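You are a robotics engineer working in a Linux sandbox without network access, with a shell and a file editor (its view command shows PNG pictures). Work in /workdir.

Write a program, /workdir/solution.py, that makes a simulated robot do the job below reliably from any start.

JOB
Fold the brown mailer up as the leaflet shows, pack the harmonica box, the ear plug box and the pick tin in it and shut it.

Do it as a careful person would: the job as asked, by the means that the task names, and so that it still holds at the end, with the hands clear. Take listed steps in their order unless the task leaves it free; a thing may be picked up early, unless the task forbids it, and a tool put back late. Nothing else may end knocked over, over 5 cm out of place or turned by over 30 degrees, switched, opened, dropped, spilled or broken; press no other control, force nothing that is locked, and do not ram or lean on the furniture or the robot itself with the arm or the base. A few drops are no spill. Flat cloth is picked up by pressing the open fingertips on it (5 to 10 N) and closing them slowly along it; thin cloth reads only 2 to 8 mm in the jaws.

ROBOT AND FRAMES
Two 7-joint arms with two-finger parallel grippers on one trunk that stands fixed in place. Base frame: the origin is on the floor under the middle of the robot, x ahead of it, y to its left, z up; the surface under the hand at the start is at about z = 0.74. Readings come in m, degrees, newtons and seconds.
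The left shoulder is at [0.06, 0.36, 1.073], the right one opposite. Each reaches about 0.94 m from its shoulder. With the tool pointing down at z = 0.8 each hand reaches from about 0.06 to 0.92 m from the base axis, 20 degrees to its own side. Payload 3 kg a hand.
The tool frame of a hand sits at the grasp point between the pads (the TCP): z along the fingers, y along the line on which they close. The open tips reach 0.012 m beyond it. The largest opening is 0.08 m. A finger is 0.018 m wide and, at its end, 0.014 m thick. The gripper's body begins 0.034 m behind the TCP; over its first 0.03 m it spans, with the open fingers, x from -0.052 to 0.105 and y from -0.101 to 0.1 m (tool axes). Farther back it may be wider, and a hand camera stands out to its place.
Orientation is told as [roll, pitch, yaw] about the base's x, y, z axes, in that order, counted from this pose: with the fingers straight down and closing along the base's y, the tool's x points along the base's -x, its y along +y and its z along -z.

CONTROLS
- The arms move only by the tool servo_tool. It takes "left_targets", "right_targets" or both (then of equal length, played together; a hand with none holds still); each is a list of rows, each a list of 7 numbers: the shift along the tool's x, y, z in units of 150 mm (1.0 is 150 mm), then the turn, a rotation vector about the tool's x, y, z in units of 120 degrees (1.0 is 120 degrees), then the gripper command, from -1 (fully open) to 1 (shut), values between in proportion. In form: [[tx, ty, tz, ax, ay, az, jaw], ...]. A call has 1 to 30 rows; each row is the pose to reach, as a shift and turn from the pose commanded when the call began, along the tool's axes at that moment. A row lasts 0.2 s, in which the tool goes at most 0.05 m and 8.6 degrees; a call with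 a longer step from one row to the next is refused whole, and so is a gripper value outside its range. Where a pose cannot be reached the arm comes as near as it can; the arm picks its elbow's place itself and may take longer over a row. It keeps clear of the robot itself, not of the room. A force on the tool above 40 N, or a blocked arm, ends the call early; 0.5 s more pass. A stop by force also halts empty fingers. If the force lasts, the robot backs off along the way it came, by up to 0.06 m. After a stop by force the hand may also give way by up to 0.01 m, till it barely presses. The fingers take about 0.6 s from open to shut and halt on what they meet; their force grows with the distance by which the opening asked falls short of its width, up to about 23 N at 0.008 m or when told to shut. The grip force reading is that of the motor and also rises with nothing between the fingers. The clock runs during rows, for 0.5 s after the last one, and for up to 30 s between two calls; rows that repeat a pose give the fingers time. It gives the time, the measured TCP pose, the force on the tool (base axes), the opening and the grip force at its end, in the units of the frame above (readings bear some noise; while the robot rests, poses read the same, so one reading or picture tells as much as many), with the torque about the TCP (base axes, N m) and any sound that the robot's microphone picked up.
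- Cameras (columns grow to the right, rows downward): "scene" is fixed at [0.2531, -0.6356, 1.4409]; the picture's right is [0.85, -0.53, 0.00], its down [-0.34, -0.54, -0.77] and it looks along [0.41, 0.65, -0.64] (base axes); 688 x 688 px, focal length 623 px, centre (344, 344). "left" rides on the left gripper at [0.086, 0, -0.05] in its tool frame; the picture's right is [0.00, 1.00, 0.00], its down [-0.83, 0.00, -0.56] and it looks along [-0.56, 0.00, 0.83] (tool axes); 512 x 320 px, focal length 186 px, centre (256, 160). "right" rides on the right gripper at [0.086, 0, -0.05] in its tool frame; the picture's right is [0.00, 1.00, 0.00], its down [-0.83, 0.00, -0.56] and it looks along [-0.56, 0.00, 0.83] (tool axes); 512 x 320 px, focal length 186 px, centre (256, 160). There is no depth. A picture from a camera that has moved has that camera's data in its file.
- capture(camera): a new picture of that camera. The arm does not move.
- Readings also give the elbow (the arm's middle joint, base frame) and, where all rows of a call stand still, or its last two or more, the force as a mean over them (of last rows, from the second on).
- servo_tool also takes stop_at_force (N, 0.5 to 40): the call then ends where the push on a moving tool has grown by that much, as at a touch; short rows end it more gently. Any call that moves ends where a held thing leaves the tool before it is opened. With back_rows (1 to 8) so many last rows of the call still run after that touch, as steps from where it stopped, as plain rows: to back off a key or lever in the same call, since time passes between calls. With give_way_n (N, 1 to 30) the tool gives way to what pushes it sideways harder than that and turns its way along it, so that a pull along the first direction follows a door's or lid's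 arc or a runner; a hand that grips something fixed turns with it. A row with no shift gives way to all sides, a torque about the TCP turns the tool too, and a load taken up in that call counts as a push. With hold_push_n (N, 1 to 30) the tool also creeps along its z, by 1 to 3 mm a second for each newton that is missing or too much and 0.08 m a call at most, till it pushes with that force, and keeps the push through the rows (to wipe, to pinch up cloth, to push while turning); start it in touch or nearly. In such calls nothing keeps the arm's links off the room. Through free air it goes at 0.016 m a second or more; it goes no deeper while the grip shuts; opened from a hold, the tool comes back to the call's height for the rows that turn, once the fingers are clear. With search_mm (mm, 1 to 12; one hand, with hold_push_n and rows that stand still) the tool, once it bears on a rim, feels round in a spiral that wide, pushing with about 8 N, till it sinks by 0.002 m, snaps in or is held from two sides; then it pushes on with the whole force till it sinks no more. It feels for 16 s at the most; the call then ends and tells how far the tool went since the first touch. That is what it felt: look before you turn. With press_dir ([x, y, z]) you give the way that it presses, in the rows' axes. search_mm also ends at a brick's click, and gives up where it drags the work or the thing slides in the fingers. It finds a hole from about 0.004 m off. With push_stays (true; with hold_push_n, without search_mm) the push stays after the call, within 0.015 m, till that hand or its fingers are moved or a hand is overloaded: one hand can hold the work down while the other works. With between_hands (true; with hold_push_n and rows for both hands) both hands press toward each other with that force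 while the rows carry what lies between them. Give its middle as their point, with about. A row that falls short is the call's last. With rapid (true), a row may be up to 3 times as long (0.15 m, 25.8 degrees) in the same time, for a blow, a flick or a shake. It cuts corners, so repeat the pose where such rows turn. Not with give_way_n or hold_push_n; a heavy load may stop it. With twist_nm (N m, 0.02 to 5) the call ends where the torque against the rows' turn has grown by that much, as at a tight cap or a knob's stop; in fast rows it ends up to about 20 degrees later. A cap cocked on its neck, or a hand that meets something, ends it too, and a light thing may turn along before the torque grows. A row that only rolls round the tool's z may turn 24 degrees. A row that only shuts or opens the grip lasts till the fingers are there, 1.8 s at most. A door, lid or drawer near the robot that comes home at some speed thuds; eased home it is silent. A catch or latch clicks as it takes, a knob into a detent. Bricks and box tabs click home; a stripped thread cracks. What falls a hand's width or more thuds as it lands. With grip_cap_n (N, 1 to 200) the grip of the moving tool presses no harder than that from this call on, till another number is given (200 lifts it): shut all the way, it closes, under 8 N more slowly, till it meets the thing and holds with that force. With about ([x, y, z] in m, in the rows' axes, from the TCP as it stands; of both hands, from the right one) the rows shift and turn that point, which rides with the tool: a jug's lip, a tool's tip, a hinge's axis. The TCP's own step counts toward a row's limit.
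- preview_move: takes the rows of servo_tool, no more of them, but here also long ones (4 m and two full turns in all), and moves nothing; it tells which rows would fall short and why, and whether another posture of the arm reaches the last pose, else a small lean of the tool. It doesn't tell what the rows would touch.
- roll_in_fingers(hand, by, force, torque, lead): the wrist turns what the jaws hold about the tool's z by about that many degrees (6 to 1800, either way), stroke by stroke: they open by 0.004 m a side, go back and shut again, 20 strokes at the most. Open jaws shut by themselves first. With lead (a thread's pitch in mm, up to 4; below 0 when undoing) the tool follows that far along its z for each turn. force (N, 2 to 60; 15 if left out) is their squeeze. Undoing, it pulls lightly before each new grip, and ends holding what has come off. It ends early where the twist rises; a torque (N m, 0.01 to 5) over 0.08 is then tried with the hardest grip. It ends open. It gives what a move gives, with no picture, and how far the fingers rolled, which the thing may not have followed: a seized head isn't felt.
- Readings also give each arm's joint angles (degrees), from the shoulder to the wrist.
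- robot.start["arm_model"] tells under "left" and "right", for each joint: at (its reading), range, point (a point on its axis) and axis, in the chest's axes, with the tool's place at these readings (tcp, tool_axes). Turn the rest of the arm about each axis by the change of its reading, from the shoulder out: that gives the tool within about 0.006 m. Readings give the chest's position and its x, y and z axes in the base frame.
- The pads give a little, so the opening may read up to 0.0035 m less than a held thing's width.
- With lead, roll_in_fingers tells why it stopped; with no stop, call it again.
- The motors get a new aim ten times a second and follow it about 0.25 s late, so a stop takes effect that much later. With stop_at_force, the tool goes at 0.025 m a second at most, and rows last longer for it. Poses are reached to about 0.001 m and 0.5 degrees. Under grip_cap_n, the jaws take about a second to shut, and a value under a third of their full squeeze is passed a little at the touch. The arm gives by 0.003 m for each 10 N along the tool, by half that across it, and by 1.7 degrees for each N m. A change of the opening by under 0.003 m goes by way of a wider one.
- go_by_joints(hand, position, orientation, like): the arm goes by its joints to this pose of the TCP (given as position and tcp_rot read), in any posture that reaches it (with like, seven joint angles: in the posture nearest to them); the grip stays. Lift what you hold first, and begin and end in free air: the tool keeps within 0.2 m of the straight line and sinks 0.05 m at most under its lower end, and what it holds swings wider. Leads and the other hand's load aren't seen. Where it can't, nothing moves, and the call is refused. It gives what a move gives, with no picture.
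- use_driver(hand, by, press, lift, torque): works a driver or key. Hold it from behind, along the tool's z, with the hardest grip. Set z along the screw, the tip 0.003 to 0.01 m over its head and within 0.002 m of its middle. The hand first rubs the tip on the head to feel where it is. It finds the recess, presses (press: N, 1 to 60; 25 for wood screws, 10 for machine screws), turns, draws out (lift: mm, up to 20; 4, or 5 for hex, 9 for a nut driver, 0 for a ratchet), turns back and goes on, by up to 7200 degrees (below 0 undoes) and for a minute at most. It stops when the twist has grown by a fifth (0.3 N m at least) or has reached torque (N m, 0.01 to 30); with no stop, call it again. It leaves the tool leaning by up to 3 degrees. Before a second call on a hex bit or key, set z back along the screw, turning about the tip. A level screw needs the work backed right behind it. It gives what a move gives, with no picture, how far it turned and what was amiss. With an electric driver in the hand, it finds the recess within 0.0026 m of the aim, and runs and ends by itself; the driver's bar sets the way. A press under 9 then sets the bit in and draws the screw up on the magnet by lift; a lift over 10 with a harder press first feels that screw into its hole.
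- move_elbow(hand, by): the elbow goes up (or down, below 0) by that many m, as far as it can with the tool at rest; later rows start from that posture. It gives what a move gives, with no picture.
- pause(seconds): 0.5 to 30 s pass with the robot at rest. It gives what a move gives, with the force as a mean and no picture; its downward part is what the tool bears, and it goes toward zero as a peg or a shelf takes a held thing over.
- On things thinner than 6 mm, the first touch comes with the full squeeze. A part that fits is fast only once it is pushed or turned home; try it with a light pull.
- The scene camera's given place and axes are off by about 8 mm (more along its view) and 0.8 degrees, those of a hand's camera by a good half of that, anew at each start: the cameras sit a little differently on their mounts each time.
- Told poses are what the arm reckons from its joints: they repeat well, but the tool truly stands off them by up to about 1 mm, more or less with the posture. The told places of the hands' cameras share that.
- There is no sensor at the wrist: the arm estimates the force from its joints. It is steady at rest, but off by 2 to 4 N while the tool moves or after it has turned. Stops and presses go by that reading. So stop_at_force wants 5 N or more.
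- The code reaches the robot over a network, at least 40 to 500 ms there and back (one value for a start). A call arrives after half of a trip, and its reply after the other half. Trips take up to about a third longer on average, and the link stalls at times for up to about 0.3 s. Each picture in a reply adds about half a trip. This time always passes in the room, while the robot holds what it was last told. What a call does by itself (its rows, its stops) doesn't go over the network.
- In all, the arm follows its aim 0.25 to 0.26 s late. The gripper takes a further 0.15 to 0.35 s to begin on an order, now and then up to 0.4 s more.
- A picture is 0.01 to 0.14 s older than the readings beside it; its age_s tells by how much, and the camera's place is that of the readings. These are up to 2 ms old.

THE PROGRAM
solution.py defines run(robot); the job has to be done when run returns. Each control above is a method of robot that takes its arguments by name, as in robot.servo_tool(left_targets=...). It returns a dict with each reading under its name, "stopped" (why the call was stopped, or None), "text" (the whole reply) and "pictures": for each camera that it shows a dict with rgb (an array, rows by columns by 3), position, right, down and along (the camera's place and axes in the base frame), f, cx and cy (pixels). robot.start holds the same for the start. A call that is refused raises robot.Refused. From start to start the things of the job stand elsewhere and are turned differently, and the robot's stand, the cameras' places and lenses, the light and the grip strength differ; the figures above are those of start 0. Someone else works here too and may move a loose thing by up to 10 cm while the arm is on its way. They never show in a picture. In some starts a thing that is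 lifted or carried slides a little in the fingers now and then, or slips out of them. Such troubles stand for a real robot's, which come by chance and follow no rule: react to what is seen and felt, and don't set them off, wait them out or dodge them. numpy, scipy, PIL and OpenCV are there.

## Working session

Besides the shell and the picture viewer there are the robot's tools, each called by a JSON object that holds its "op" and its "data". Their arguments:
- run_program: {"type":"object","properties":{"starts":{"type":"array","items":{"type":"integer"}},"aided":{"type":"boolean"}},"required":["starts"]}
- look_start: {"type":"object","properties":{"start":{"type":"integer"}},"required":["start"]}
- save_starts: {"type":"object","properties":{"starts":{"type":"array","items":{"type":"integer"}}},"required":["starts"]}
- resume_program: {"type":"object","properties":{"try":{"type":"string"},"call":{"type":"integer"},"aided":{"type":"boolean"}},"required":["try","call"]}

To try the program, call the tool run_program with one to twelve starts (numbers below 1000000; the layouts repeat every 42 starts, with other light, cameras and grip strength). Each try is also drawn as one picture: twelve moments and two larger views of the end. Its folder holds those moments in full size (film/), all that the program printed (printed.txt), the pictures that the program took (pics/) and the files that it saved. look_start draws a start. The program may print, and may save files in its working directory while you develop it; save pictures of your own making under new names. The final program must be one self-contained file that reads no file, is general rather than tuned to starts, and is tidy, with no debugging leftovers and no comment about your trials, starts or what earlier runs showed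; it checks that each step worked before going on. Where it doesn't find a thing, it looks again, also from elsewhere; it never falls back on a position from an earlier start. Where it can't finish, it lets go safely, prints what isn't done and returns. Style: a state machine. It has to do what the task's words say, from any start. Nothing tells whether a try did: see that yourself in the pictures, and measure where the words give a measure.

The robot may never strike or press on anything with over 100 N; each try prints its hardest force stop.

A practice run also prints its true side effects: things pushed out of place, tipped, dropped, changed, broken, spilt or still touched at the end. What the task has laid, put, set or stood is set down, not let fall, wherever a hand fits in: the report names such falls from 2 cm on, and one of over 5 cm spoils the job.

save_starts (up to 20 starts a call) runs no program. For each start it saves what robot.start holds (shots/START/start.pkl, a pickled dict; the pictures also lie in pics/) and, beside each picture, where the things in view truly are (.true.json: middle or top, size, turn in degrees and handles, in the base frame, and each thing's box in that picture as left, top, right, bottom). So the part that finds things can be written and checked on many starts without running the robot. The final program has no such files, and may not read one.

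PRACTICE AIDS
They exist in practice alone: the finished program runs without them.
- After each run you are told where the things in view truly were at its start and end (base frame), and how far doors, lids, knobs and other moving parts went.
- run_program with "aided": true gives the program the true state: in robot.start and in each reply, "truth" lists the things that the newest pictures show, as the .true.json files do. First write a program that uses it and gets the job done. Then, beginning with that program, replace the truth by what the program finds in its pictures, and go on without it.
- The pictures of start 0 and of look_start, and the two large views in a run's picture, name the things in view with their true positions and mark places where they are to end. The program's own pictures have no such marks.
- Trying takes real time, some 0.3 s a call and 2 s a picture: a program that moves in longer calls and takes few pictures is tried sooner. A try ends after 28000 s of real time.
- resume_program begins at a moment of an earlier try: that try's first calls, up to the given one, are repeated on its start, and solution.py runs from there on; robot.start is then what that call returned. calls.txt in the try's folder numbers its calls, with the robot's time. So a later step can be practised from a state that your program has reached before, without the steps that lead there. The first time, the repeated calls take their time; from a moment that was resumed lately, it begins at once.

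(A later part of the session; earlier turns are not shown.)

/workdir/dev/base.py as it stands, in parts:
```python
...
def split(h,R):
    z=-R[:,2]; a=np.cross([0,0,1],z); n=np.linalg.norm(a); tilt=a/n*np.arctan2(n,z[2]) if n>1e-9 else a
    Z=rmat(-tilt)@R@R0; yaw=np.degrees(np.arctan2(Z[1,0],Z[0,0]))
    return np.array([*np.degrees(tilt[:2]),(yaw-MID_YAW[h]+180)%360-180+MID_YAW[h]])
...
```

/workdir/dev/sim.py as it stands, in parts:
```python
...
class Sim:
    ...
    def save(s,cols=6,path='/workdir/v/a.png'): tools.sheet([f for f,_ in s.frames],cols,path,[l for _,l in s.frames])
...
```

{"op": "run_program", "data": {"starts": [252,254,255,256,260,263,265,267,268,269]}}

```text
start 252: the program ran to its end; ended at 672 s after 307 calls; force stops 0; side effects: none; picture: runs/073_start252/film.png
truly, at the start (base frame, m): brown mailer middle [0.583, 0.185, 0.741], turned -97.0 degrees; harmonica box middle [0.572, -0.14, 0.751], turned -24.0 degrees; brown mailer inside top [0.587, 0.185, 0.743], turned -97.0 degrees; ear plug box middle [0.443, -0.058, 0.749], turned 54.0 degrees; pick tin middle [0.666, -0.052, 0.748], turned 38.0 degrees; brown mailer left outer wall middle [0.598, 0.309, 0.741], turned to -0.0 degrees (shut 90.0, open 0.0); brown mailer left front ear middle [0.513, 0.302, 0.741], turned to -0.0 degrees (shut 90.0, open 0.0); brown mailer left back ear middle [0.679, 0.281, 0.741], turned to 0.0 degrees (shut 90.0, open 0.0); brown mailer left wall top middle [0.603, 0.349, 0.741], turned to 0.0 degrees (shut 90.0, open 0.0); brown mailer front wall middle [0.498, 0.196, 0.741], turned to -0.0 degrees (shut 90.0, open 0.0); brown mailer back wall middle [0.668, 0.175, 0.741], turned to -0.0 degrees (shut 90.0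, open 0.0); folded blue baby shirt middle [0.595, -0.295, 0.77], turned -89.0 degrees; brown mailer left inner wall middle [0.608, 0.388, 0.741], turned to 0.0 degrees (shut 90.0, open 0.0); folded grey baby shirt middle [0.603, -0.292, 0.75], turned -91.0 degrees; brown mailer left lid wing middle [0.763, 0.267, 0.741], turned to 0.0 degrees (shut 90.0, open 0.0); brown mailer lid middle [0.751, 0.164, 0.741], turned to -0.0 degrees (shut 90.0, open 0.0)
truly, at the end (base frame, m): brown mailer middle [0.51, 0.203, 0.741], turned -4.0 degrees; brown mailer lid middle [0.51, 0.203, 0.812], turned to 91.8 degrees (shut 90.0, open 0.0); brown mailer left wall top middle [0.425, 0.209, 0.815], turned to 81.4 degrees (shut 90.0, open 0.0); brown mailer back wall middle [0.514, 0.251, 0.778], turned to 91.0 degrees (shut 90.0, open 0.0); brown mailer right wall top middle [0.595, 0.196, 0.815], turned to 81.7 degrees (shut 90.0, open 0.0); brown mailer left lid wing middle [0.436, 0.211, 0.786], turned to 94.0 degrees (shut 90.0, open 0.0); brown mailer left inner wall middle [0.429, 0.209, 0.78], turned to 97.9 degrees (shut 90.0, open 0.0); brown mailer left outer wall middle [0.422, 0.21, 0.778], turned to 89.7 degrees (shut 90.0, open 0.0); brown mailer right inner wall middle [0.592, 0.197, 0.78], turned to 97.7 degrees (shut 90.0, open 0.0); brown mailer right outer wall middle [0.599, 0.196, 0.778], turned to 89.7 degrees (shut 90.0, open 0.0); brown mailer left front ear middle [0.423, 0.182, 0.777], turned to 89.4 degrees (shut 90.0, open 0.0); brown mailer tuck flap middle [0.507, 0.157, 0.777], turned to 87.8 degrees (shut 90.0, open 0.0); brown mailer front wall middle [0.507, 0.154, 0.778], turned to 89.4 degrees (shut 90.0, open 0.0); folded blue baby shirt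 middle [0.595, -0.295, 0.77], turned -89.0 degrees; folded grey baby shirt middle [0.603, -0.292, 0.75], turned -91.0 degrees; mailer leaflet middle [0.84, -0.256, 0.873], turned -89.0 degrees
truly, parts that move: brown mailer left outer wall turns from 90 (shut) to 0 (open) degrees: -0 at the start, -3.4 to 90.3 on the way, 89.7 at the end; brown mailer left front ear turns from 90 (shut) to 0 (open) degrees: -0 at the start, -0 to 147.9 on the way, 89.4 at the end; brown mailer left back ear turns from 90 (shut) to 0 (open) degrees: 0 at the start, -36.7 to 142.6 on the way, 89.4 at the end; brown mailer left wall top turns from 90 (shut) to 0 (open) degrees: 0 at the start, -3.1 to 95.7 on the way, 81.4 at the end; brown mailer front wall turns from 90 (shut) to 0 (open) degrees: -0 at the start, -0 to 117 on the way, 89.4 at the end; brown mailer back wall turns from 90 (shut) to 0 (open) degrees: -0 at the start, -0 to 150.6 on the way, 91 at the end; brown mailer left inner wall turns from 90 (shut) to 0 (open) degrees: 0 at the start, -3 to 111 on the way, 97.9 at the end; brown mailer left lid wing turns from 90 (shut) to 0 (open) degrees: 0 at the start, -1.5 to 158.2 on the way, 94 at the end
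The mailer is folded, packed and shut.

start 254: the program ran to its end; ended at 836 s after 308 calls; force stops 0; side effects: none; picture: runs/073_start254/film.png
truly, at the start (base frame, m): brown mailer middle [0.528, 0.143, 0.741], turned -104.0 degrees; harmonica box middle [0.527, -0.119, 0.751], turned 1.0 degrees; brown mailer inside top [0.532, 0.142, 0.743], turned -104.0 degrees; ear plug box middle [0.411, -0.1, 0.749], turned 154.0 degrees; pick tin middle [0.643, -0.091, 0.748], turned -88.0 degrees; mailer leaflet middle [0.792, -0.234, 0.873], turned -93.0 degrees; folded blue baby shirt middle [0.545, -0.295, 0.77], turned -89.0 degrees; folded grey baby shirt middle [0.553, -0.292, 0.75], turned -91.0 degrees; brown mailer left front ear middle [0.472, 0.266, 0.741], turned to -0.0 degrees (shut 90.0, open 0.0); brown mailer front wall middle [0.445, 0.163, 0.741], turned to -0.0 degrees (shut 90.0, open 0.0); brown mailer left outer wall middle [0.558, 0.264, 0.741], turned to -0.0 degrees (shut 90.0, open 0.0); brown mailer left wall top middle [0.568, 0.303, 0.741], turned to 0.0 degrees (shut 90.0, open 0.0); brown mailer left inner wall middle [0.577, 0.34, 0.741], turned to 0.0 degrees (shut 90.0, open 0.0); brown mailer left back ear middle [0.635, 0.226, 0.741], turned to 0.0 degrees (shut 90.0, open 0.0); brown mailer right front ear middle [0.421, 0.06, 0.741], turned to -0.0 degrees (shut 90.0, open 0.0); brown mailer right inner wall middle [0.479, -0.055, 0.741], turned to 0.0 degrees (shut 90.0, open 0.0)
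truly, at the end (base frame, m): brown mailer middle [0.481, 0.203, 0.741], turned -5.0 degrees; brown mailer lid middle [0.481, 0.205, 0.812], turned to 92.4 degrees (shut 90.0, open 0.0); brown mailer left wall top middle [0.396, 0.21, 0.815], turned to 81.2 degrees (shut 90.0, open 0.0); brown mailer back wall middle [0.484, 0.252, 0.778], turned to 90.3 degrees (shut 90.0, open 0.0); brown mailer right wall top middle [0.565, 0.197, 0.815], turned to 81.8 degrees (shut 90.0, open 0.0); brown mailer left lid wing middle [0.406, 0.213, 0.786], turned to 94.7 degrees (shut 90.0, open 0.0); brown mailer left inner wall middle [0.399, 0.21, 0.78], turned to 98.2 degrees (shut 90.0, open 0.0); brown mailer left outer wall middle [0.392, 0.21, 0.778], turned to 89.7 degrees (shut 90.0, open 0.0); brown mailer right inner wall middle [0.562, 0.197, 0.78], turned to 97.6 degrees (shut 90.0, open 0.0); brown mailer right outer wall middle [0.569, 0.196, 0.778], turned to 89.7 degrees (shut 90.0, open 0.0); brown mailer left front ear middle [0.394, 0.183, 0.776], turned to 89.4 degrees (shut 90.0, open 0.0); brown mailer front wall middle [0.477, 0.155, 0.778], turned to 90.1 degrees (shut 90.0, open 0.0); folded blue baby shirt middle [0.545, -0.295, 0.77], turned -89.0 degrees; folded grey baby shirt middle [0.553, -0.292, 0.75], turned -91.0 degrees; mailer leaflet middle [0.792, -0.234, 0.873], turned -93.0 degrees
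truly, parts that move: brown mailer left front ear turns from 90 (shut) to 0 (open) degrees: -0 at the start, -0 to 154.3 on the way, 89.4 at the end; brown mailer front wall turns from 90 (shut) to 0 (open) degrees: -0 at the start, -0 to 118.5 on the way, 90.1 at the end; brown mailer left outer wall turns from 90 (shut) to 0 (open) degrees: -0 at the start, -0 to 90.3 on the way, 89.7 at the end; brown mailer left wall top turns from 90 (shut) to 0 (open) degrees: 0 at the start, -4.4 to 95.9 on the way, 81.2 at the end; brown mailer left inner wall turns from 90 (shut) to 0 (open) degrees: 0 at the start, -4.5 to 110.7 on the way, 98.2 at the end; brown mailer left back ear turns from 90 (shut) to 0 (open) degrees: 0 at the start, -42.7 to 139.3 on the way, 89.4 at the end; brown mailer right front ear turns from 90 (shut) to 0 (open) degrees: -0 at the start, -0 to 149.8 on the way, 89.4 at the end; brown mailer right inner wall turns from 90 (shut) to 0 (open) degrees: 0 at the start, -0.9 to 112.3 on the way, 97.6 at the end
The mailer is folded, packed and shut.

start 255: the program ran to its end; ended at 762 s after 298 calls; force stops 0; side effects: none; picture: runs/073_start255/film.png
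truly, at the start (base frame, m): brown mailer middle [0.577, 0.256, 0.741], turned -110.0 degrees; harmonica box middle [0.564, -0.05, 0.751], turned -1.0 degrees; brown mailer inside top [0.581, 0.254, 0.743], turned -110.0 degrees; ear plug box middle [0.449, -0.05, 0.749], turned -106.0 degrees; pick tin middle [0.671, -0.008, 0.748], turned 79.0 degrees; folded blue baby shirt middle [0.595, -0.195, 0.77], turned -89.0 degrees; folded grey baby shirt middle [0.603, -0.192, 0.75], turned -91.0 degrees; brown mailer front wall middle [0.497, 0.285, 0.741], turned to -0.0 degrees (shut 90.0, open 0.0); brown mailer left front ear middle [0.535, 0.385, 0.741], turned to -0.0 degrees (shut 90.0, open 0.0); brown mailer right front ear middle [0.462, 0.185, 0.741], turned to -0.0 degrees (shut 90.0, open 0.0); brown mailer left outer wall middle [0.62, 0.373, 0.741], turned to -0.0 degrees (shut 90.0, open 0.0); brown mailer left wall top middle [0.634, 0.411, 0.741], turned to 0.0 degrees (shut 90.0, open 0.0); brown mailer right outer wall middle [0.534, 0.138, 0.741], turned to -0.0 degrees (shut 90.0, open 0.0); brown mailer back wall middle [0.658, 0.226, 0.741], turned to -0.0 degrees (shut 90.0, open 0.0); mailer leaflet middle [0.844, -0.136, 0.873], turned -90.0 degrees; brown mailer right inner wall middle [0.507, 0.064, 0.741], turned to 0.0 degrees (shut 90.0, open 0.0)
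truly, at the end (base frame, m): brown mailer lid middle [0.51, 0.205, 0.812], turned to 92.6 degrees (shut 90.0, open 0.0); brown mailer left wall top middle [0.425, 0.212, 0.815], turned to 82.4 degrees (shut 90.0, open 0.0); brown mailer back wall middle [0.515, 0.253, 0.778], turned to 90.1 degrees (shut 90.0, open 0.0); brown mailer right wall top middle [0.595, 0.196, 0.815], turned to 81.5 degrees (shut 90.0, open 0.0); brown mailer left inner wall middle [0.429, 0.211, 0.78], turned to 97.0 degrees (shut 90.0, open 0.0); brown mailer left outer wall middle [0.422, 0.212, 0.778], turned to 89.7 degrees (shut 90.0, open 0.0); brown mailer right inner wall middle [0.591, 0.197, 0.78], turned to 97.9 degrees (shut 90.0, open 0.0); brown mailer right outer wall middle [0.598, 0.196, 0.778], turned to 89.7 degrees (shut 90.0, open 0.0); brown mailer tuck flap middle [0.506, 0.158, 0.777], turned to 87.0 degrees (shut 90.0, open 0.0); brown mailer front wall middle [0.506, 0.155, 0.778], turned to 90.3 degrees (shut 90.0, open 0.0); folded blue baby shirt middle [0.595, -0.195, 0.77], turned -89.0 degrees; folded grey baby shirt middle [0.603, -0.192, 0.75], turned -91.0 degrees; mailer leaflet middle [0.844, -0.136, 0.873], turned -90.0 degrees
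truly, parts that move: brown mailer front wall turns from 90 (shut) to 0 (open) degrees: -0 at the start, -0 to 117.5 on the way, 90.3 at the end; brown mailer left front ear turns from 90 (shut) to 0 (open) degrees: -0 at the start, -0 to 148.6 on the way, 89.4 at the end; brown mailer right front ear turns from 90 (shut) to 0 (open) degrees: -0 at the start, -0 to 146 on the way, 89.4 at the end; brown mailer left outer wall turns from 90 (shut) to 0 (open) degrees: -0 at the start, -3.7 to 90.3 on the way, 89.7 at the end; brown mailer left wall top turns from 90 (shut) to 0 (open) degrees: 0 at the start, -3.1 to 99.7 on the way, 82.4 at the end; brown mailer right outer wall turns from 90 (shut) to 0 (open) degrees: -0 at the start, -2.1 to 90.3 on the way, 89.7 at the end; brown mailer back wall turns from 90 (shut) to 0 (open) degrees: -0 at the start, -0 to 153.1 on the way, 90.1 at the end; brown mailer right inner wall turns from 90 (shut) to 0 (open) degrees: 0 at the start, -2 to 110.8 on the way, 97.9 at the end
The mailer is folded, packed and shut.

start 256: the program ran to its end; ended at 650 s after 287 calls; force stops 0; side effects: none; picture: runs/073_start256/film.png
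truly, at the start (base frame, m): brown mailer middle [0.487, 0.147, 0.741], turned -69.0 degrees; harmonica box middle [0.532, -0.19, 0.751], turned -8.0 degrees; brown mailer inside top [0.49, 0.149, 0.743], turned -69.0 degrees; ear plug box middle [0.414, -0.159, 0.749], turned 139.0 degrees; pick tin middle [0.667, 0.007, 0.748], turned 154.0 degrees; folded blue baby shirt middle [0.545, -0.345, 0.77], turned -89.0 degrees; mailer leaflet middle [0.782, -0.271, 0.873], turned -88.0 degrees; folded grey baby shirt middle [0.553, -0.342, 0.75], turned -91.0 degrees; brown mailer lid middle [0.644, 0.209, 0.741], turned to -0.0 degrees (shut 90.0, open 0.0); brown mailer back wall middle [0.566, 0.179, 0.741], turned to -0.0 degrees (shut 90.0, open 0.0); brown mailer left lid wing middle [0.605, 0.305, 0.741], turned to 0.0 degrees (shut 90.0, open 0.0); brown mailer tuck flap middle [0.719, 0.239, 0.741], turned to -0.0 degrees (shut 90.0, open 0.0); brown mailer left back ear middle [0.526, 0.277, 0.741], turned to 0.0 degrees (shut 90.0, open 0.0); brown mailer right lid wing middle [0.681, 0.112, 0.741], turned to 0.0 degrees (shut 90.0, open 0.0); brown mailer right back ear middle [0.604, 0.079, 0.741], turned to 0.0 degrees (shut 90.0, open 0.0); brown mailer right inner wall middle [0.561, -0.042, 0.741], turned to 0.0 degrees (shut 90.0, open 0.0)
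truly, at the end (base frame, m): brown mailer lid middle [0.479, 0.206, 0.812], turned to 91.8 degrees (shut 90.0, open 0.0); brown mailer left wall top middle [0.394, 0.212, 0.815], turned to 87.2 degrees (shut 90.0, open 0.0); brown mailer back wall middle [0.483, 0.253, 0.778], turned to 90.9 degrees (shut 90.0, open 0.0); brown mailer right wall top middle [0.564, 0.199, 0.815], turned to 84.6 degrees (shut 90.0, open 0.0); brown mailer left lid wing middle [0.404, 0.214, 0.786], turned to 93.3 degrees (shut 90.0, open 0.0); brown mailer left inner wall middle [0.398, 0.211, 0.779], turned to 92.3 degrees (shut 90.0, open 0.0); brown mailer left outer wall middle [0.391, 0.212, 0.778], turned to 89.6 degrees (shut 90.0, open 0.0); brown mailer right inner wall middle [0.56, 0.199, 0.78], turned to 94.8 degrees (shut 90.0, open 0.0); brown mailer right outer wall middle [0.567, 0.198, 0.778], turned to 89.6 degrees (shut 90.0, open 0.0); brown mailer left front ear middle [0.392, 0.184, 0.777], turned to 89.4 degrees (shut 90.0, open 0.0); brown mailer tuck flap middle [0.476, 0.159, 0.777], turned to 87.8 degrees (shut 90.0, open 0.0); brown mailer front wall middle [0.475, 0.156, 0.778], turned to 89.5 degrees (shut 90.0, open 0.0); folded blue baby shirt middle [0.545, -0.345, 0.77], turned -89.0 degrees; folded grey baby shirt middle [0.553, -0.342, 0.75], turned -91.0 degrees; mailer leaflet middle [0.782, -0.271, 0.873], turned -88.0 degrees
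truly, parts that move: brown mailer lid turns from 90 (shut) to 0 (open) degrees: -0 at the start, -114.1 to 91.9 on the way, 91.8 at the end; brown mailer back wall turns from 90 (shut) to 0 (open) degrees: -0 at the start, -0 to 151.8 on the way, 90.9 at the end; brown mailer left lid wing turns from 90 (shut) to 0 (open) degrees: 0 at the start, -1.5 to 157.3 on the way, 93.3 at the end; brown mailer tuck flap turns from 90 (shut) to 0 (open) degrees: -0 at the start, -0 to 130.6 on the way, 87.8 at the end; brown mailer left back ear turns from 90 (shut) to 0 (open) degrees: 0 at the start, -41.4 to 141.2 on the way, 89.4 at the end; brown mailer right lid wing turns from 90 (shut) to 0 (open) degrees: 0 at the start, -1.5 to 158.9 on the way, 93.7 at the end; brown mailer right back ear turns from 90 (shut) to 0 (open) degrees: 0 at the start, -41.4 to 139.3 on the way, 89.4 at the end; brown mailer right inner wall turns from 90 (shut) to 0 (open) degrees: 0 at the start, -2.2 to 108.8 on the way, 94.8 at the end
The mailer is folded, packed and shut.

start 260: the program ran to its end; ended at 744 s after 299 calls; force stops 0; side effects: none; picture: runs/073_start260/film.png
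truly, at the start (base frame, m): brown mailer middle [0.53, 0.196, 0.741], turned -59.0 degrees; harmonica box middle [0.445, -0.129, 0.751], turned -4.0 degrees; brown mailer inside top [0.534, 0.198, 0.743], turned -59.0 degrees; ear plug box middle [0.343, -0.154, 0.749], turned 86.0 degrees; pick tin middle [0.567, -0.088, 0.748], turned 67.0 degrees; mailer leaflet middle [0.747, -0.254, 0.873], turned -89.0 degrees; folded blue baby shirt middle [0.495, -0.295, 0.77], turned -89.0 degrees; brown mailer left back ear middle [0.548, 0.33, 0.741], turned to 0.0 degrees (shut 90.0, open 0.0); brown mailer left outer wall middle [0.467, 0.303, 0.741], turned to -0.0 degrees (shut 90.0, open 0.0); folded grey baby shirt middle [0.503, -0.292, 0.75], turned -91.0 degrees; brown mailer left wall top middle [0.446, 0.337, 0.741], turned to 0.0 degrees (shut 90.0, open 0.0); brown mailer back wall middle [0.604, 0.239, 0.741], turned to -0.0 degrees (shut 90.0, open 0.0); brown mailer left lid wing middle [0.622, 0.37, 0.741], turned to 0.0 degrees (shut 90.0, open 0.0); brown mailer left inner wall middle [0.426, 0.371, 0.741], turned to 0.0 degrees (shut 90.0, open 0.0); brown mailer lid middle [0.676, 0.282, 0.741], turned to -0.0 degrees (shut 90.0, open 0.0); brown mailer left front ear middle [0.404, 0.244, 0.741], turned to -0.0 degrees (shut 90.0, open 0.0)
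truly, at the end (base frame, m): brown mailer lid middle [0.479, 0.204, 0.812], turned to 91.8 degrees (shut 90.0, open 0.0); brown mailer left wall top middle [0.394, 0.21, 0.815], turned to 82.4 degrees (shut 90.0, open 0.0); brown mailer back wall middle [0.482, 0.252, 0.778], turned to 90.9 degrees (shut 90.0, open 0.0); brown mailer right wall top middle [0.564, 0.197, 0.815], turned to 82.1 degrees (shut 90.0, open 0.0); brown mailer left lid wing middle [0.404, 0.212, 0.786], turned to 93.6 degrees (shut 90.0, open 0.0); brown mailer left inner wall middle [0.397, 0.21, 0.78], turned to 97.0 degrees (shut 90.0, open 0.0); brown mailer left outer wall middle [0.39, 0.21, 0.778], turned to 89.7 degrees (shut 90.0, open 0.0); brown mailer right inner wall middle [0.56, 0.198, 0.78], turned to 97.3 degrees (shut 90.0, open 0.0); brown mailer right outer wall middle [0.567, 0.197, 0.778], turned to 89.7 degrees (shut 90.0, open 0.0); brown mailer left front ear middle [0.392, 0.182, 0.777], turned to 89.4 degrees (shut 90.0, open 0.0); brown mailer tuck flap middle [0.475, 0.158, 0.777], turned to 87.8 degrees (shut 90.0, open 0.0); brown mailer front wall middle [0.475, 0.155, 0.778], turned to 89.4 degrees (shut 90.0, open 0.0); folded blue baby shirt middle [0.495, -0.295, 0.77], turned -89.0 degrees; folded grey baby shirt middle [0.503, -0.292, 0.75], turned -91.0 degrees; mailer leaflet middle [0.747, -0.254, 0.873], turned -89.0 degrees
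truly, parts that move: brown mailer left back ear turns from 90 (shut) to 0 (open) degrees: 0 at the start, -37.7 to 142 on the way, 89.4 at the end; brown mailer left outer wall turns from 90 (shut) to 0 (open) degrees: -0 at the start, -3 to 90.3 on the way, 89.7 at the end; brown mailer left wall top turns from 90 (shut) to 0 (open) degrees: 0 at the start, -2.9 to 98.6 on the way, 82.4 at the end; brown mailer back wall turns from 90 (shut) to 0 (open) degrees: -0 at the start, -0 to 150.9 on the way, 90.9 at the end; brown mailer left lid wing turns from 90 (shut) to 0 (open) degrees: 0 at the start, -1.5 to 158.9 on the way, 93.6 at the end; brown mailer left inner wall turns from 90 (shut) to 0 (open) degrees: 0 at the start, -2.8 to 109.2 on the way, 97 at the end; brown mailer lid turns from 90 (shut) to 0 (open) degrees: -0 at the start, -113.2 to 91.9 on the way, 91.8 at the end; brown mailer left front ear turns from 90 (shut) to 0 (open) degrees: -0 at the start, -0 to 147.7 on the way, 89.4 at the end
The mailer is folded, packed and shut.

start 263: the program ran to its end; ended at 861 s after 320 calls; force stops 0; side effects: none; picture: runs/073_start263/film.png
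truly, at the start (base frame, m): brown mailer middle [0.508, 0.142, 0.741], turned -97.0 degrees; harmonica box middle [0.524, -0.149, 0.751], turned -4.0 degrees; brown mailer inside top [0.512, 0.141, 0.743], turned -97.0 degrees; ear plug box middle [0.363, -0.045, 0.749], turned -10.0 degrees; pick tin middle [0.596, -0.07, 0.748], turned 50.0 degrees; mailer leaflet middle [0.745, -0.251, 0.873], turned -89.0 degrees; brown mailer left back ear middle [0.604, 0.237, 0.741], turned to 0.0 degrees (shut 90.0, open 0.0); brown mailer left lid wing middle [0.688, 0.224, 0.741], turned to 0.0 degrees (shut 90.0, open 0.0); brown mailer left outer wall middle [0.523, 0.266, 0.741], turned to -0.0 degrees (shut 90.0, open 0.0); brown mailer left wall top middle [0.528, 0.305, 0.741], turned to 0.0 degrees (shut 90.0, open 0.0); brown mailer left inner wall middle [0.533, 0.344, 0.741], turned to 0.0 degrees (shut 90.0, open 0.0); brown mailer back wall middle [0.593, 0.131, 0.741], turned to -0.0 degrees (shut 90.0, open 0.0); brown mailer lid middle [0.676, 0.121, 0.741], turned to -0.0 degrees (shut 90.0, open 0.0); folded blue baby shirt middle [0.495, -0.295, 0.77], turned -89.0 degrees; brown mailer left front ear middle [0.438, 0.258, 0.741], turned to -0.0 degrees (shut 90.0, open 0.0); folded grey baby shirt middle [0.503, -0.292, 0.75], turned -91.0 degrees
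truly, at the end (base frame, m): brown mailer middle [0.479, 0.203, 0.741], turned -4.0 degrees; brown mailer lid middle [0.479, 0.204, 0.812], turned to 92.1 degrees (shut 90.0, open 0.0); brown mailer left wall top middle [0.394, 0.21, 0.815], turned to 80.8 degrees (shut 90.0, open 0.0); brown mailer back wall middle [0.482, 0.251, 0.778], turned to 90.7 degrees (shut 90.0, open 0.0); brown mailer right wall top middle [0.564, 0.196, 0.815], turned to 80.9 degrees (shut 90.0, open 0.0); brown mailer left lid wing middle [0.404, 0.212, 0.786], turned to 94.0 degrees (shut 90.0, open 0.0); brown mailer left inner wall middle [0.398, 0.209, 0.78], turned to 98.6 degrees (shut 90.0, open 0.0); brown mailer left outer wall middle [0.39, 0.21, 0.778], turned to 89.7 degrees (shut 90.0, open 0.0); brown mailer right inner wall middle [0.56, 0.197, 0.78], turned to 98.4 degrees (shut 90.0, open 0.0); brown mailer right outer wall middle [0.567, 0.196, 0.778], turned to 89.7 degrees (shut 90.0, open 0.0); brown mailer left front ear middle [0.392, 0.182, 0.777], turned to 89.4 degrees (shut 90.0, open 0.0); brown mailer tuck flap middle [0.475, 0.157, 0.777], turned to 87.5 degrees (shut 90.0, open 0.0); brown mailer front wall middle [0.475, 0.154, 0.778], turned to 89.7 degrees (shut 90.0, open 0.0); folded blue baby shirt middle [0.495, -0.295, 0.77], turned -89.0 degrees; folded grey baby shirt middle [0.503, -0.292, 0.75], turned -91.0 degrees; mailer leaflet middle [0.745, -0.251, 0.873], turned -89.0 degrees
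truly, parts that move: brown mailer left back ear turns from 90 (shut) to 0 (open) degrees: 0 at the start, -40.2 to 140.1 on the way, 89.4 at the end; brown mailer left lid wing turns from 90 (shut) to 0 (open) degrees: 0 at the start, -1.5 to 158 on the way, 94 at the end; brown mailer left outer wall turns from 90 (shut) to 0 (open) degrees: -0 at the start, -2.8 to 90.3 on the way, 89.7 at the end; brown mailer left wall top turns from 90 (shut) to 0 (open) degrees: 0 at the start, -3 to 95.8 on the way, 80.8 at the end; brown mailer left inner wall turns from 90 (shut) to 0 (open) degrees: 0 at the start, -2.8 to 111.1 on the way, 98.6 at the end; brown mailer back wall turns from 90 (shut) to 0 (open) degrees: -0 at the start, -0 to 151.5 on the way, 90.7 at the end; brown mailer lid turns from 90 (shut) to 0 (open) degrees: -0 at the start, -114.6 to 92.2 on the way, 92.1 at the end; brown mailer left front ear turns from 90 (shut) to 0 (open) degrees: -0 at the start, -0 to 147.6 on the way, 89.4 at the end
The mailer is folded, packed and shut.

start 265: the program ran to its end; ended at 709 s after 316 calls; force stops 0; side effects: none; picture: runs/073_start265/film.png
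truly, at the start (base frame, m): brown mailer middle [0.524, 0.254, 0.741], turned -53.0 degrees; harmonica box middle [0.461, -0.074, 0.751], turned -164.0 degrees; brown mailer inside top [0.527, 0.256, 0.743], turned -53.0 degrees; ear plug box middle [0.355, -0.03, 0.749], turned -112.0 degrees; pick tin middle [0.573, -0.063, 0.748], turned -169.0 degrees; folded blue baby shirt middle [0.495, -0.245, 0.77], turned -89.0 degrees; mailer leaflet middle [0.749, -0.175, 0.873], turned -90.0 degrees; folded grey baby shirt middle [0.503, -0.242, 0.75], turned -91.0 degrees; brown mailer back wall middle [0.593, 0.305, 0.741], turned to -0.0 degrees (shut 90.0, open 0.0); brown mailer lid middle [0.66, 0.355, 0.741], turned to -0.0 degrees (shut 90.0, open 0.0); brown mailer left back ear middle [0.528, 0.389, 0.741], turned to 0.0 degrees (shut 90.0, open 0.0); brown mailer left lid wing middle [0.597, 0.437, 0.741], turned to 0.0 degrees (shut 90.0, open 0.0); brown mailer right back ear middle [0.655, 0.219, 0.741], turned to 0.0 degrees (shut 90.0, open 0.0); brown mailer left outer wall middle [0.449, 0.354, 0.741], turned to -0.0 degrees (shut 90.0, open 0.0); brown mailer right lid wing middle [0.721, 0.271, 0.741], turned to 0.0 degrees (shut 90.0, open 0.0); brown mailer tuck flap middle [0.724, 0.403, 0.741], turned to -0.0 degrees (shut 90.0, open 0.0)
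truly, at the end (base frame, m): brown mailer lid middle [0.479, 0.201, 0.812], turned to 91.9 degrees (shut 90.0, open 0.0); brown mailer left wall top middle [0.394, 0.207, 0.815], turned to 83.5 degrees (shut 90.0, open 0.0); brown mailer back wall middle [0.482, 0.249, 0.778], turned to 90.7 degrees (shut 90.0, open 0.0); brown mailer right wall top middle [0.564, 0.194, 0.815], turned to 84.0 degrees (shut 90.0, open 0.0); brown mailer left lid wing middle [0.404, 0.209, 0.786], turned to 94.2 degrees (shut 90.0, open 0.0); brown mailer left inner wall middle [0.398, 0.207, 0.78], turned to 95.9 degrees (shut 90.0, open 0.0); brown mailer left outer wall middle [0.391, 0.207, 0.778], turned to 89.7 degrees (shut 90.0, open 0.0); folded blue baby shirt middle [0.495, -0.245, 0.77], turned -89.0 degrees; brown mailer right inner wall middle [0.56, 0.195, 0.78], turned to 95.4 degrees (shut 90.0, open 0.0); brown mailer right outer wall middle [0.567, 0.194, 0.778], turned to 89.7 degrees (shut 90.0, open 0.0); brown mailer tuck flap middle [0.476, 0.155, 0.777], turned to 87.7 degrees (shut 90.0, open 0.0); brown mailer front wall middle [0.475, 0.152, 0.778], turned to 89.6 degrees (shut 90.0, open 0.0); folded grey baby shirt middle [0.503, -0.242, 0.75], turned -91.0 degrees; mailer leaflet middle [0.749, -0.175, 0.873], turned -90.0 degrees
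truly, parts that move: brown mailer back wall turns from 90 (shut) to 0 (open) degrees: -0 at the start, -0 to 153 on the way, 90.7 at the end; brown mailer lid turns from 90 (shut) to 0 (open) degrees: -0 at the start, -112.8 to 92.1 on the way, 91.9 at the end; brown mailer left back ear turns from 90 (shut) to 0 (open) degrees: 0 at the start, -46.2 to 145.5 on the way, 89.4 at the end; brown mailer left lid wing turns from 90 (shut) to 0 (open) degrees: 0 at the start, -9.7 to 159.5 on the way, 94.2 at the end; brown mailer right back ear turns from 90 (shut) to 0 (open) degrees: 0 at the start, -46.2 to 141.1 on the way, 89.4 at the end; brown mailer left outer wall turns from 90 (shut) to 0 (open) degrees: -0 at the start, -2.9 to 90.3 on the way, 89.7 at the end; brown mailer right lid wing turns from 90 (shut) to 0 (open) degrees: 0 at the start, -1.5 to 157.7 on the way, 93.1 at the end; brown mailer tuck flap turns from 90 (shut) to 0 (open) degrees: -0 at the start, -0 to 129.3 on the way, 87.7 at the end
The mailer is folded, packed and shut.

start 267: the program ran to its end; ended at 676 s after 300 calls; force stops 0; side effects: none; picture: runs/073_start267/film.png
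truly, at the start (base frame, m): brown mailer middle [0.526, 0.14, 0.741], turned -55.0 degrees; harmonica box middle [0.664, -0.18, 0.751], turned -2.0 degrees; brown mailer inside top [0.529, 0.142, 0.743], turned -55.0 degrees; ear plug box middle [0.499, -0.15, 0.749], turned 69.0 degrees; pick tin middle [0.731, -0.01, 0.748], turned -71.0 degrees; folded blue baby shirt middle [0.595, -0.345, 0.77], turned -89.0 degrees; folded grey baby shirt middle [0.603, -0.342, 0.75], turned -91.0 degrees; mailer leaflet middle [0.84, -0.319, 0.873], turned -89.0 degrees; brown mailer left back ear middle [0.533, 0.275, 0.741], turned to 0.0 degrees (shut 90.0, open 0.0); brown mailer left outer wall middle [0.454, 0.242, 0.741], turned to -0.0 degrees (shut 90.0, open 0.0); brown mailer left wall top middle [0.431, 0.275, 0.741], turned to -0.0 degrees (shut 90.0, open 0.0); brown mailer left inner wall middle [0.408, 0.306, 0.741], turned to -0.0 degrees (shut 90.0, open 0.0); brown mailer left lid wing middle [0.603, 0.322, 0.741], turned to 0.0 degrees (shut 90.0, open 0.0); brown mailer back wall middle [0.596, 0.189, 0.741], turned to -0.0 degrees (shut 90.0, open 0.0); brown mailer left front ear middle [0.396, 0.178, 0.741], turned to -0.0 degrees (shut 90.0, open 0.0); brown mailer right inner wall middle [0.643, -0.027, 0.741], turned to 0.0 degrees (shut 90.0, open 0.0)
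truly, at the end (base frame, m): brown mailer middle [0.509, 0.205, 0.741], turned -4.0 degrees; brown mailer lid middle [0.509, 0.206, 0.812], turned to 91.9 degrees (shut 90.0, open 0.0); brown mailer left wall top middle [0.424, 0.211, 0.815], turned to 80.9 degrees (shut 90.0, open 0.0); brown mailer back wall middle [0.512, 0.253, 0.778], turned to 90.8 degrees (shut 90.0, open 0.0); brown mailer right wall top middle [0.594, 0.199, 0.815], turned to 81.7 degrees (shut 90.0, open 0.0); brown mailer left inner wall middle [0.428, 0.211, 0.78], turned to 98.5 degrees (shut 90.0, open 0.0); brown mailer left outer wall middle [0.421, 0.211, 0.778], turned to 89.7 degrees (shut 90.0, open 0.0); brown mailer right inner wall middle [0.59, 0.199, 0.78], turned to 97.7 degrees (shut 90.0, open 0.0); brown mailer right outer wall middle [0.597, 0.199, 0.778], turned to 89.7 degrees (shut 90.0, open 0.0); brown mailer left front ear middle [0.422, 0.183, 0.777], turned to 89.4 degrees (shut 90.0, open 0.0); brown mailer tuck flap middle [0.506, 0.159, 0.777], turned to 87.7 degrees (shut 90.0, open 0.0); brown mailer front wall middle [0.505, 0.156, 0.778], turned to 89.6 degrees (shut 90.0, open 0.0); folded blue baby shirt middle [0.595, -0.345, 0.77], turned -89.0 degrees; folded grey baby shirt middle [0.603, -0.342, 0.75], turned -91.0 degrees
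truly, parts that move: brown mailer left back ear turns from 90 (shut) to 0 (open) degrees: 0 at the start, -41.7 to 141.3 on the way, 89.4 at the end; brown mailer left outer wall turns from 90 (shut) to 0 (open) degrees: -0 at the start, -3.8 to 90.3 on the way, 89.7 at the end; brown mailer left wall top turns from 90 (shut) to 0 (open) degrees: -0 at the start, -3.2 to 96.4 on the way, 80.9 at the end; brown mailer left inner wall turns from 90 (shut) to 0 (open) degrees: -0 at the start, -3 to 113.1 on the way, 98.5 at the end; brown mailer left lid wing turns from 90 (shut) to 0 (open) degrees: 0 at the start, -7.5 to 161.8 on the way, 94.8 at the end; brown mailer back wall turns from 90 (shut) to 0 (open) degrees: -0 at the start, -0 to 151.9 on the way, 90.8 at the end; brown mailer left front ear turns from 90 (shut) to 0 (open) degrees: -0 at the start, -0 to 146.8 on the way, 89.4 at the end; brown mailer right inner wall turns from 90 (shut) to 0 (open) degrees: 0 at the start, -1.7 to 110.7 on the way, 97.7 at the end
The mailer is folded, packed and shut.

start 268: the program ran to its end; ended at 726 s after 313 calls; force stops 0; side effects: none; picture: runs/073_start268/film.png
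truly, at the start (base frame, m): brown mailer middle [0.468, 0.21, 0.741], turned -89.0 degrees; harmonica box middle [0.494, -0.085, 0.751], turned 20.0 degrees; brown mailer inside top [0.472, 0.21, 0.743], turned -89.0 degrees; ear plug box middle [0.357, -0.031, 0.749], turned -112.0 degrees; pick tin middle [0.596, -0.068, 0.748], turned -115.0 degrees; mailer leaflet middle [0.744, -0.18, 0.873], turned -91.0 degrees; folded blue baby shirt middle [0.495, -0.245, 0.77], turned -89.0 degrees; folded grey baby shirt middle [0.503, -0.242, 0.75], turned -91.0 degrees; brown mailer left back ear middle [0.55, 0.318, 0.741], turned to 0.0 degrees (shut 90.0, open 0.0); brown mailer left wall top middle [0.465, 0.375, 0.741], turned to 0.0 degrees (shut 90.0, open 0.0); brown mailer left outer wall middle [0.465, 0.335, 0.741], turned to -0.0 degrees (shut 90.0, open 0.0); brown mailer right inner wall middle [0.473, 0.006, 0.741], turned to 0.0 degrees (shut 90.0, open 0.0); brown mailer left inner wall middle [0.464, 0.413, 0.741], turned to 0.0 degrees (shut 90.0, open 0.0); brown mailer left lid wing middle [0.634, 0.317, 0.741], turned to 0.0 degrees (shut 90.0, open 0.0); brown mailer right wall top middle [0.472, 0.045, 0.741], turned to 0.0 degrees (shut 90.0, open 0.0); brown mailer back wall middle [0.554, 0.212, 0.741], turned to -0.0 degrees (shut 90.0, open 0.0)
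truly, at the end (base frame, m): brown mailer middle [0.475, 0.201, 0.741], turned -4.0 degrees; brown mailer lid middle [0.475, 0.202, 0.812], turned to 92.2 degrees (shut 90.0, open 0.0); brown mailer left wall top middle [0.39, 0.207, 0.815], turned to 81.8 degrees (shut 90.0, open 0.0); brown mailer back wall middle [0.479, 0.249, 0.778], turned to 90.4 degrees (shut 90.0, open 0.0); brown mailer right wall top middle [0.56, 0.195, 0.815], turned to 82.9 degrees (shut 90.0, open 0.0); brown mailer left back ear middle [0.392, 0.234, 0.776], turned to 89.4 degrees (shut 90.0, open 0.0); brown mailer left inner wall middle [0.394, 0.207, 0.78], turned to 97.6 degrees (shut 90.0, open 0.0); brown mailer left outer wall middle [0.387, 0.207, 0.778], turned to 89.7 degrees (shut 90.0, open 0.0); folded blue baby shirt middle [0.495, -0.245, 0.77], turned -89.0 degrees; brown mailer right inner wall middle [0.556, 0.195, 0.78], turned to 96.5 degrees (shut 90.0, open 0.0); brown mailer right outer wall middle [0.563, 0.194, 0.778], turned to 89.7 degrees (shut 90.0, open 0.0); brown mailer front wall middle [0.472, 0.152, 0.778], turned to 89.9 degrees (shut 90.0, open 0.0); folded grey baby shirt middle [0.503, -0.242, 0.75], turned -91.0 degrees; mailer leaflet middle [0.744, -0.18, 0.873], turned -91.0 degrees
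truly, parts that move: brown mailer left back ear turns from 90 (shut) to 0 (open) degrees: 0 at the start, -46 to 140 on the way, 89.4 at the end; brown mailer left wall top turns from 90 (shut) to 0 (open) degrees: 0 at the start, -4.2 to 97.6 on the way, 81.8 at the end; brown mailer left outer wall turns from 90 (shut) to 0 (open) degrees: -0 at the start, -1.9 to 90.3 on the way, 89.7 at the end; brown mailer right inner wall turns from 90 (shut) to 0 (open) degrees: 0 at the start, -1.7 to 110.8 on the way, 96.5 at the end; brown mailer left inner wall turns from 90 (shut) to 0 (open) degrees: 0 at the start, -4.2 to 111.1 on the way, 97.6 at the end; brown mailer left lid wing turns from 90 (shut) to 0 (open) degrees: 0 at the start, -1.5 to 159.1 on the way, 89.9 at the end; brown mailer right wall top turns from 90 (shut) to 0 (open) degrees: 0 at the start, -1.8 to 98 on the way, 82.9 at the end; brown mailer back wall turns from 90 (shut) to 0 (open) degrees: -0 at the start, -0 to 152.9 on the way, 90.4 at the end
The mailer is folded, packed and shut.

start 269: the program ran to its end; ended at 685 s after 337 calls; force stops 0; side effects: none; picture: runs/073_start269/film.png
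truly, at the start (base frame, m): brown mailer middle [0.563, 0.287, 0.741], turned -61.0 degrees; harmonica box middle [0.585, -0.017, 0.751], turned 2.0 degrees; brown mailer inside top [0.566, 0.289, 0.743], turned -61.0 degrees; ear plug box middle [0.478, 0.015, 0.749], turned -13.0 degrees; pick tin middle [0.676, -0.007, 0.748], turned -91.0 degrees; brown mailer left back ear middle [0.585, 0.421, 0.741], turned to 0.0 degrees (shut 90.0, open 0.0); folded blue baby shirt middle [0.595, -0.195, 0.77], turned -89.0 degrees; brown mailer left outer wall middle [0.502, 0.397, 0.741], turned to -0.0 degrees (shut 90.0, open 0.0); brown mailer left wall top middle [0.483, 0.432, 0.741], turned to 0.0 degrees (shut 90.0, open 0.0); folded grey baby shirt middle [0.603, -0.192, 0.75], turned -91.0 degrees; brown mailer left inner wall middle [0.465, 0.466, 0.741], turned to 0.0 degrees (shut 90.0, open 0.0); brown mailer back wall middle [0.638, 0.329, 0.741], turned to -0.0 degrees (shut 90.0, open 0.0); brown mailer left lid wing middle [0.66, 0.459, 0.741], turned to 0.0 degrees (shut 90.0, open 0.0); brown mailer left front ear middle [0.438, 0.34, 0.741], turned to -0.0 degrees (shut 90.0, open 0.0); brown mailer right front ear middle [0.54, 0.154, 0.741], turned to -0.0 degrees (shut 90.0, open 0.0); brown mailer lid middle [0.711, 0.369, 0.741], turned to -0.0 degrees (shut 90.0, open 0.0)
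truly, at the end (base frame, m): brown mailer middle [0.508, 0.201, 0.741], turned -5.0 degrees; harmonica box middle [0.585, -0.017, 0.751], turned 2.0 degrees; brown mailer inside top [0.508, 0.205, 0.743], turned -5.0 degrees; ear plug box middle [0.486, 0.209, 0.752], turned 85.0 degrees; pick tin middle [0.654, 0.042, 0.748], turned -46.0 degrees; brown mailer right wall top middle [0.592, 0.193, 0.815], turned to 82.9 degrees (shut 90.0, open 0.0); brown mailer right front ear middle [0.59, 0.164, 0.778], turned to 89.4 degrees (shut 90.0, open 0.0); brown mailer right outer wall middle [0.596, 0.193, 0.778], turned to 89.6 degrees (shut 90.0, open 0.0); brown mailer right inner wall middle [0.589, 0.194, 0.78], turned to 96.5 degrees (shut 90.0, open 0.0); brown mailer front wall middle [0.503, 0.15, 0.778], turned to 86.9 degrees (shut 90.0, open 0.0); brown mailer right lid wing middle [0.591, 0.285, 0.853], turned to 92.9 degrees (shut 90.0, open 0.0); brown mailer tuck flap middle [0.521, 0.349, 0.873], turned to 66.7 degrees (shut 90.0, open 0.0); mailer leaflet middle [0.83, -0.142, 0.873], turned -89.0 degrees; folded blue baby shirt middle [0.595, -0.195, 0.77], turned -89.0 degrees; brown mailer back wall middle [0.512, 0.252, 0.778], turned to 86.5 degrees (shut 90.0, open 0.0); brown mailer lid middle [0.516, 0.3, 0.827], turned to -70.7 degrees (shut 90.0, open 0.0)
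truly, parts that move: brown mailer left back ear turns from 90 (shut) to 0 (open) degrees: 0 at the start, -44.6 to 139.4 on the way, 89.4 at the end; brown mailer left outer wall turns from 90 (shut) to 0 (open) degrees: -0 at the start, -3 to 90.3 on the way, 89.6 at the end; brown mailer left wall top turns from 90 (shut) to 0 (open) degrees: 0 at the start, -3.4 to 97.1 on the way, 81.6 at the end; brown mailer left inner wall turns from 90 (shut) to 0 (open) degrees: 0 at the start, -3.4 to 110 on the way, 97.8 at the end; brown mailer back wall turns from 90 (shut) to 0 (open) degrees: -0 at the start, -0 to 152.6 on the way, 86.5 at the end; brown mailer left lid wing turns from 90 (shut) to 0 (open) degrees: 0 at the start, -1.5 to 161.9 on the way, 94.8 at the end; brown mailer left front ear turns from 90 (shut) to 0 (open) degrees: -0 at the start, -0 to 152.2 on the way, 89.4 at the end; brown mailer right front ear turns from 90 (shut) to 0 (open) degrees: -0 at the start, -0 to 149.1 on the way, 89.4 at the end
Stopped at "pack the pick tin": it did not work in 9 tries.
Not done: pack the pick tin, pack the harmonica box, bring the lid over, tuck the flap in, press the lid shut, take the hands away
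```

```bash
cd /workdir && rm -rf src_073 && cp -r src src_073 && ls runs/073_start269/pics | grep -E '^(2[5-9]|3[0-9])[0-9]_right.png' | cut -c1-3| tr '\n' ' '; sed -n 262,290p runs/073_start269/calls.txt | cut -c1-110; dev/py -c "
from PIL import Image, ImageDraw; import glob
P=[p for p in sorted(glob.glob('runs/073_start269/pics/*_right.png')) if int(p.split('/')[-1][:3])>=262][:12]
o=Image.new('RGB',(1536,1280))
for i,p in enumerate(P):
    m=Image.open(p).convert('RGB'); ImageDraw.Draw(m).text((5,5),p[-13:],fill=(255,0,0)); o.paste(m,(512*(i%3),320*(i//3)))
o.save('tmp/h239.png')"
```

```text
252 256 258 263 267 269 272 274 282 285 287 294 298 300 307 310 312 320 323 325 332 335 337 345 348 350 357 360 362 370 373 375 262 577.2 s servo_tool
263 579.5 s servo_tool
264 581.3 s servo_tool
265 581.4 s capture
266 583.5 s servo_tool
267 584.5 s servo_tool
268 584.6 s capture
269 586.2 s servo_tool
270 586.2 s capture
271 588.2 s servo_tool
272 590.1 s servo_tool
273 592.5 s servo_tool
274 594.0 s servo_tool
275 596.4 s servo_tool
276 598.2 s servo_tool
277 598.2 s capture
278 600.3 s servo_tool
279 601.4 s servo_tool
280 601.5 s capture
281 603.0 s servo_tool
282 603.1 s capture
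283 605.0 s servo_tool
284 606.9 s servo_tool
285 609.2 s servo_tool
286 610.7 s servo_tool
287 612.9 s servo_tool
288 614.6 s servo_tool
289 614.7 s capture
290 616.9 s servo_tool
```

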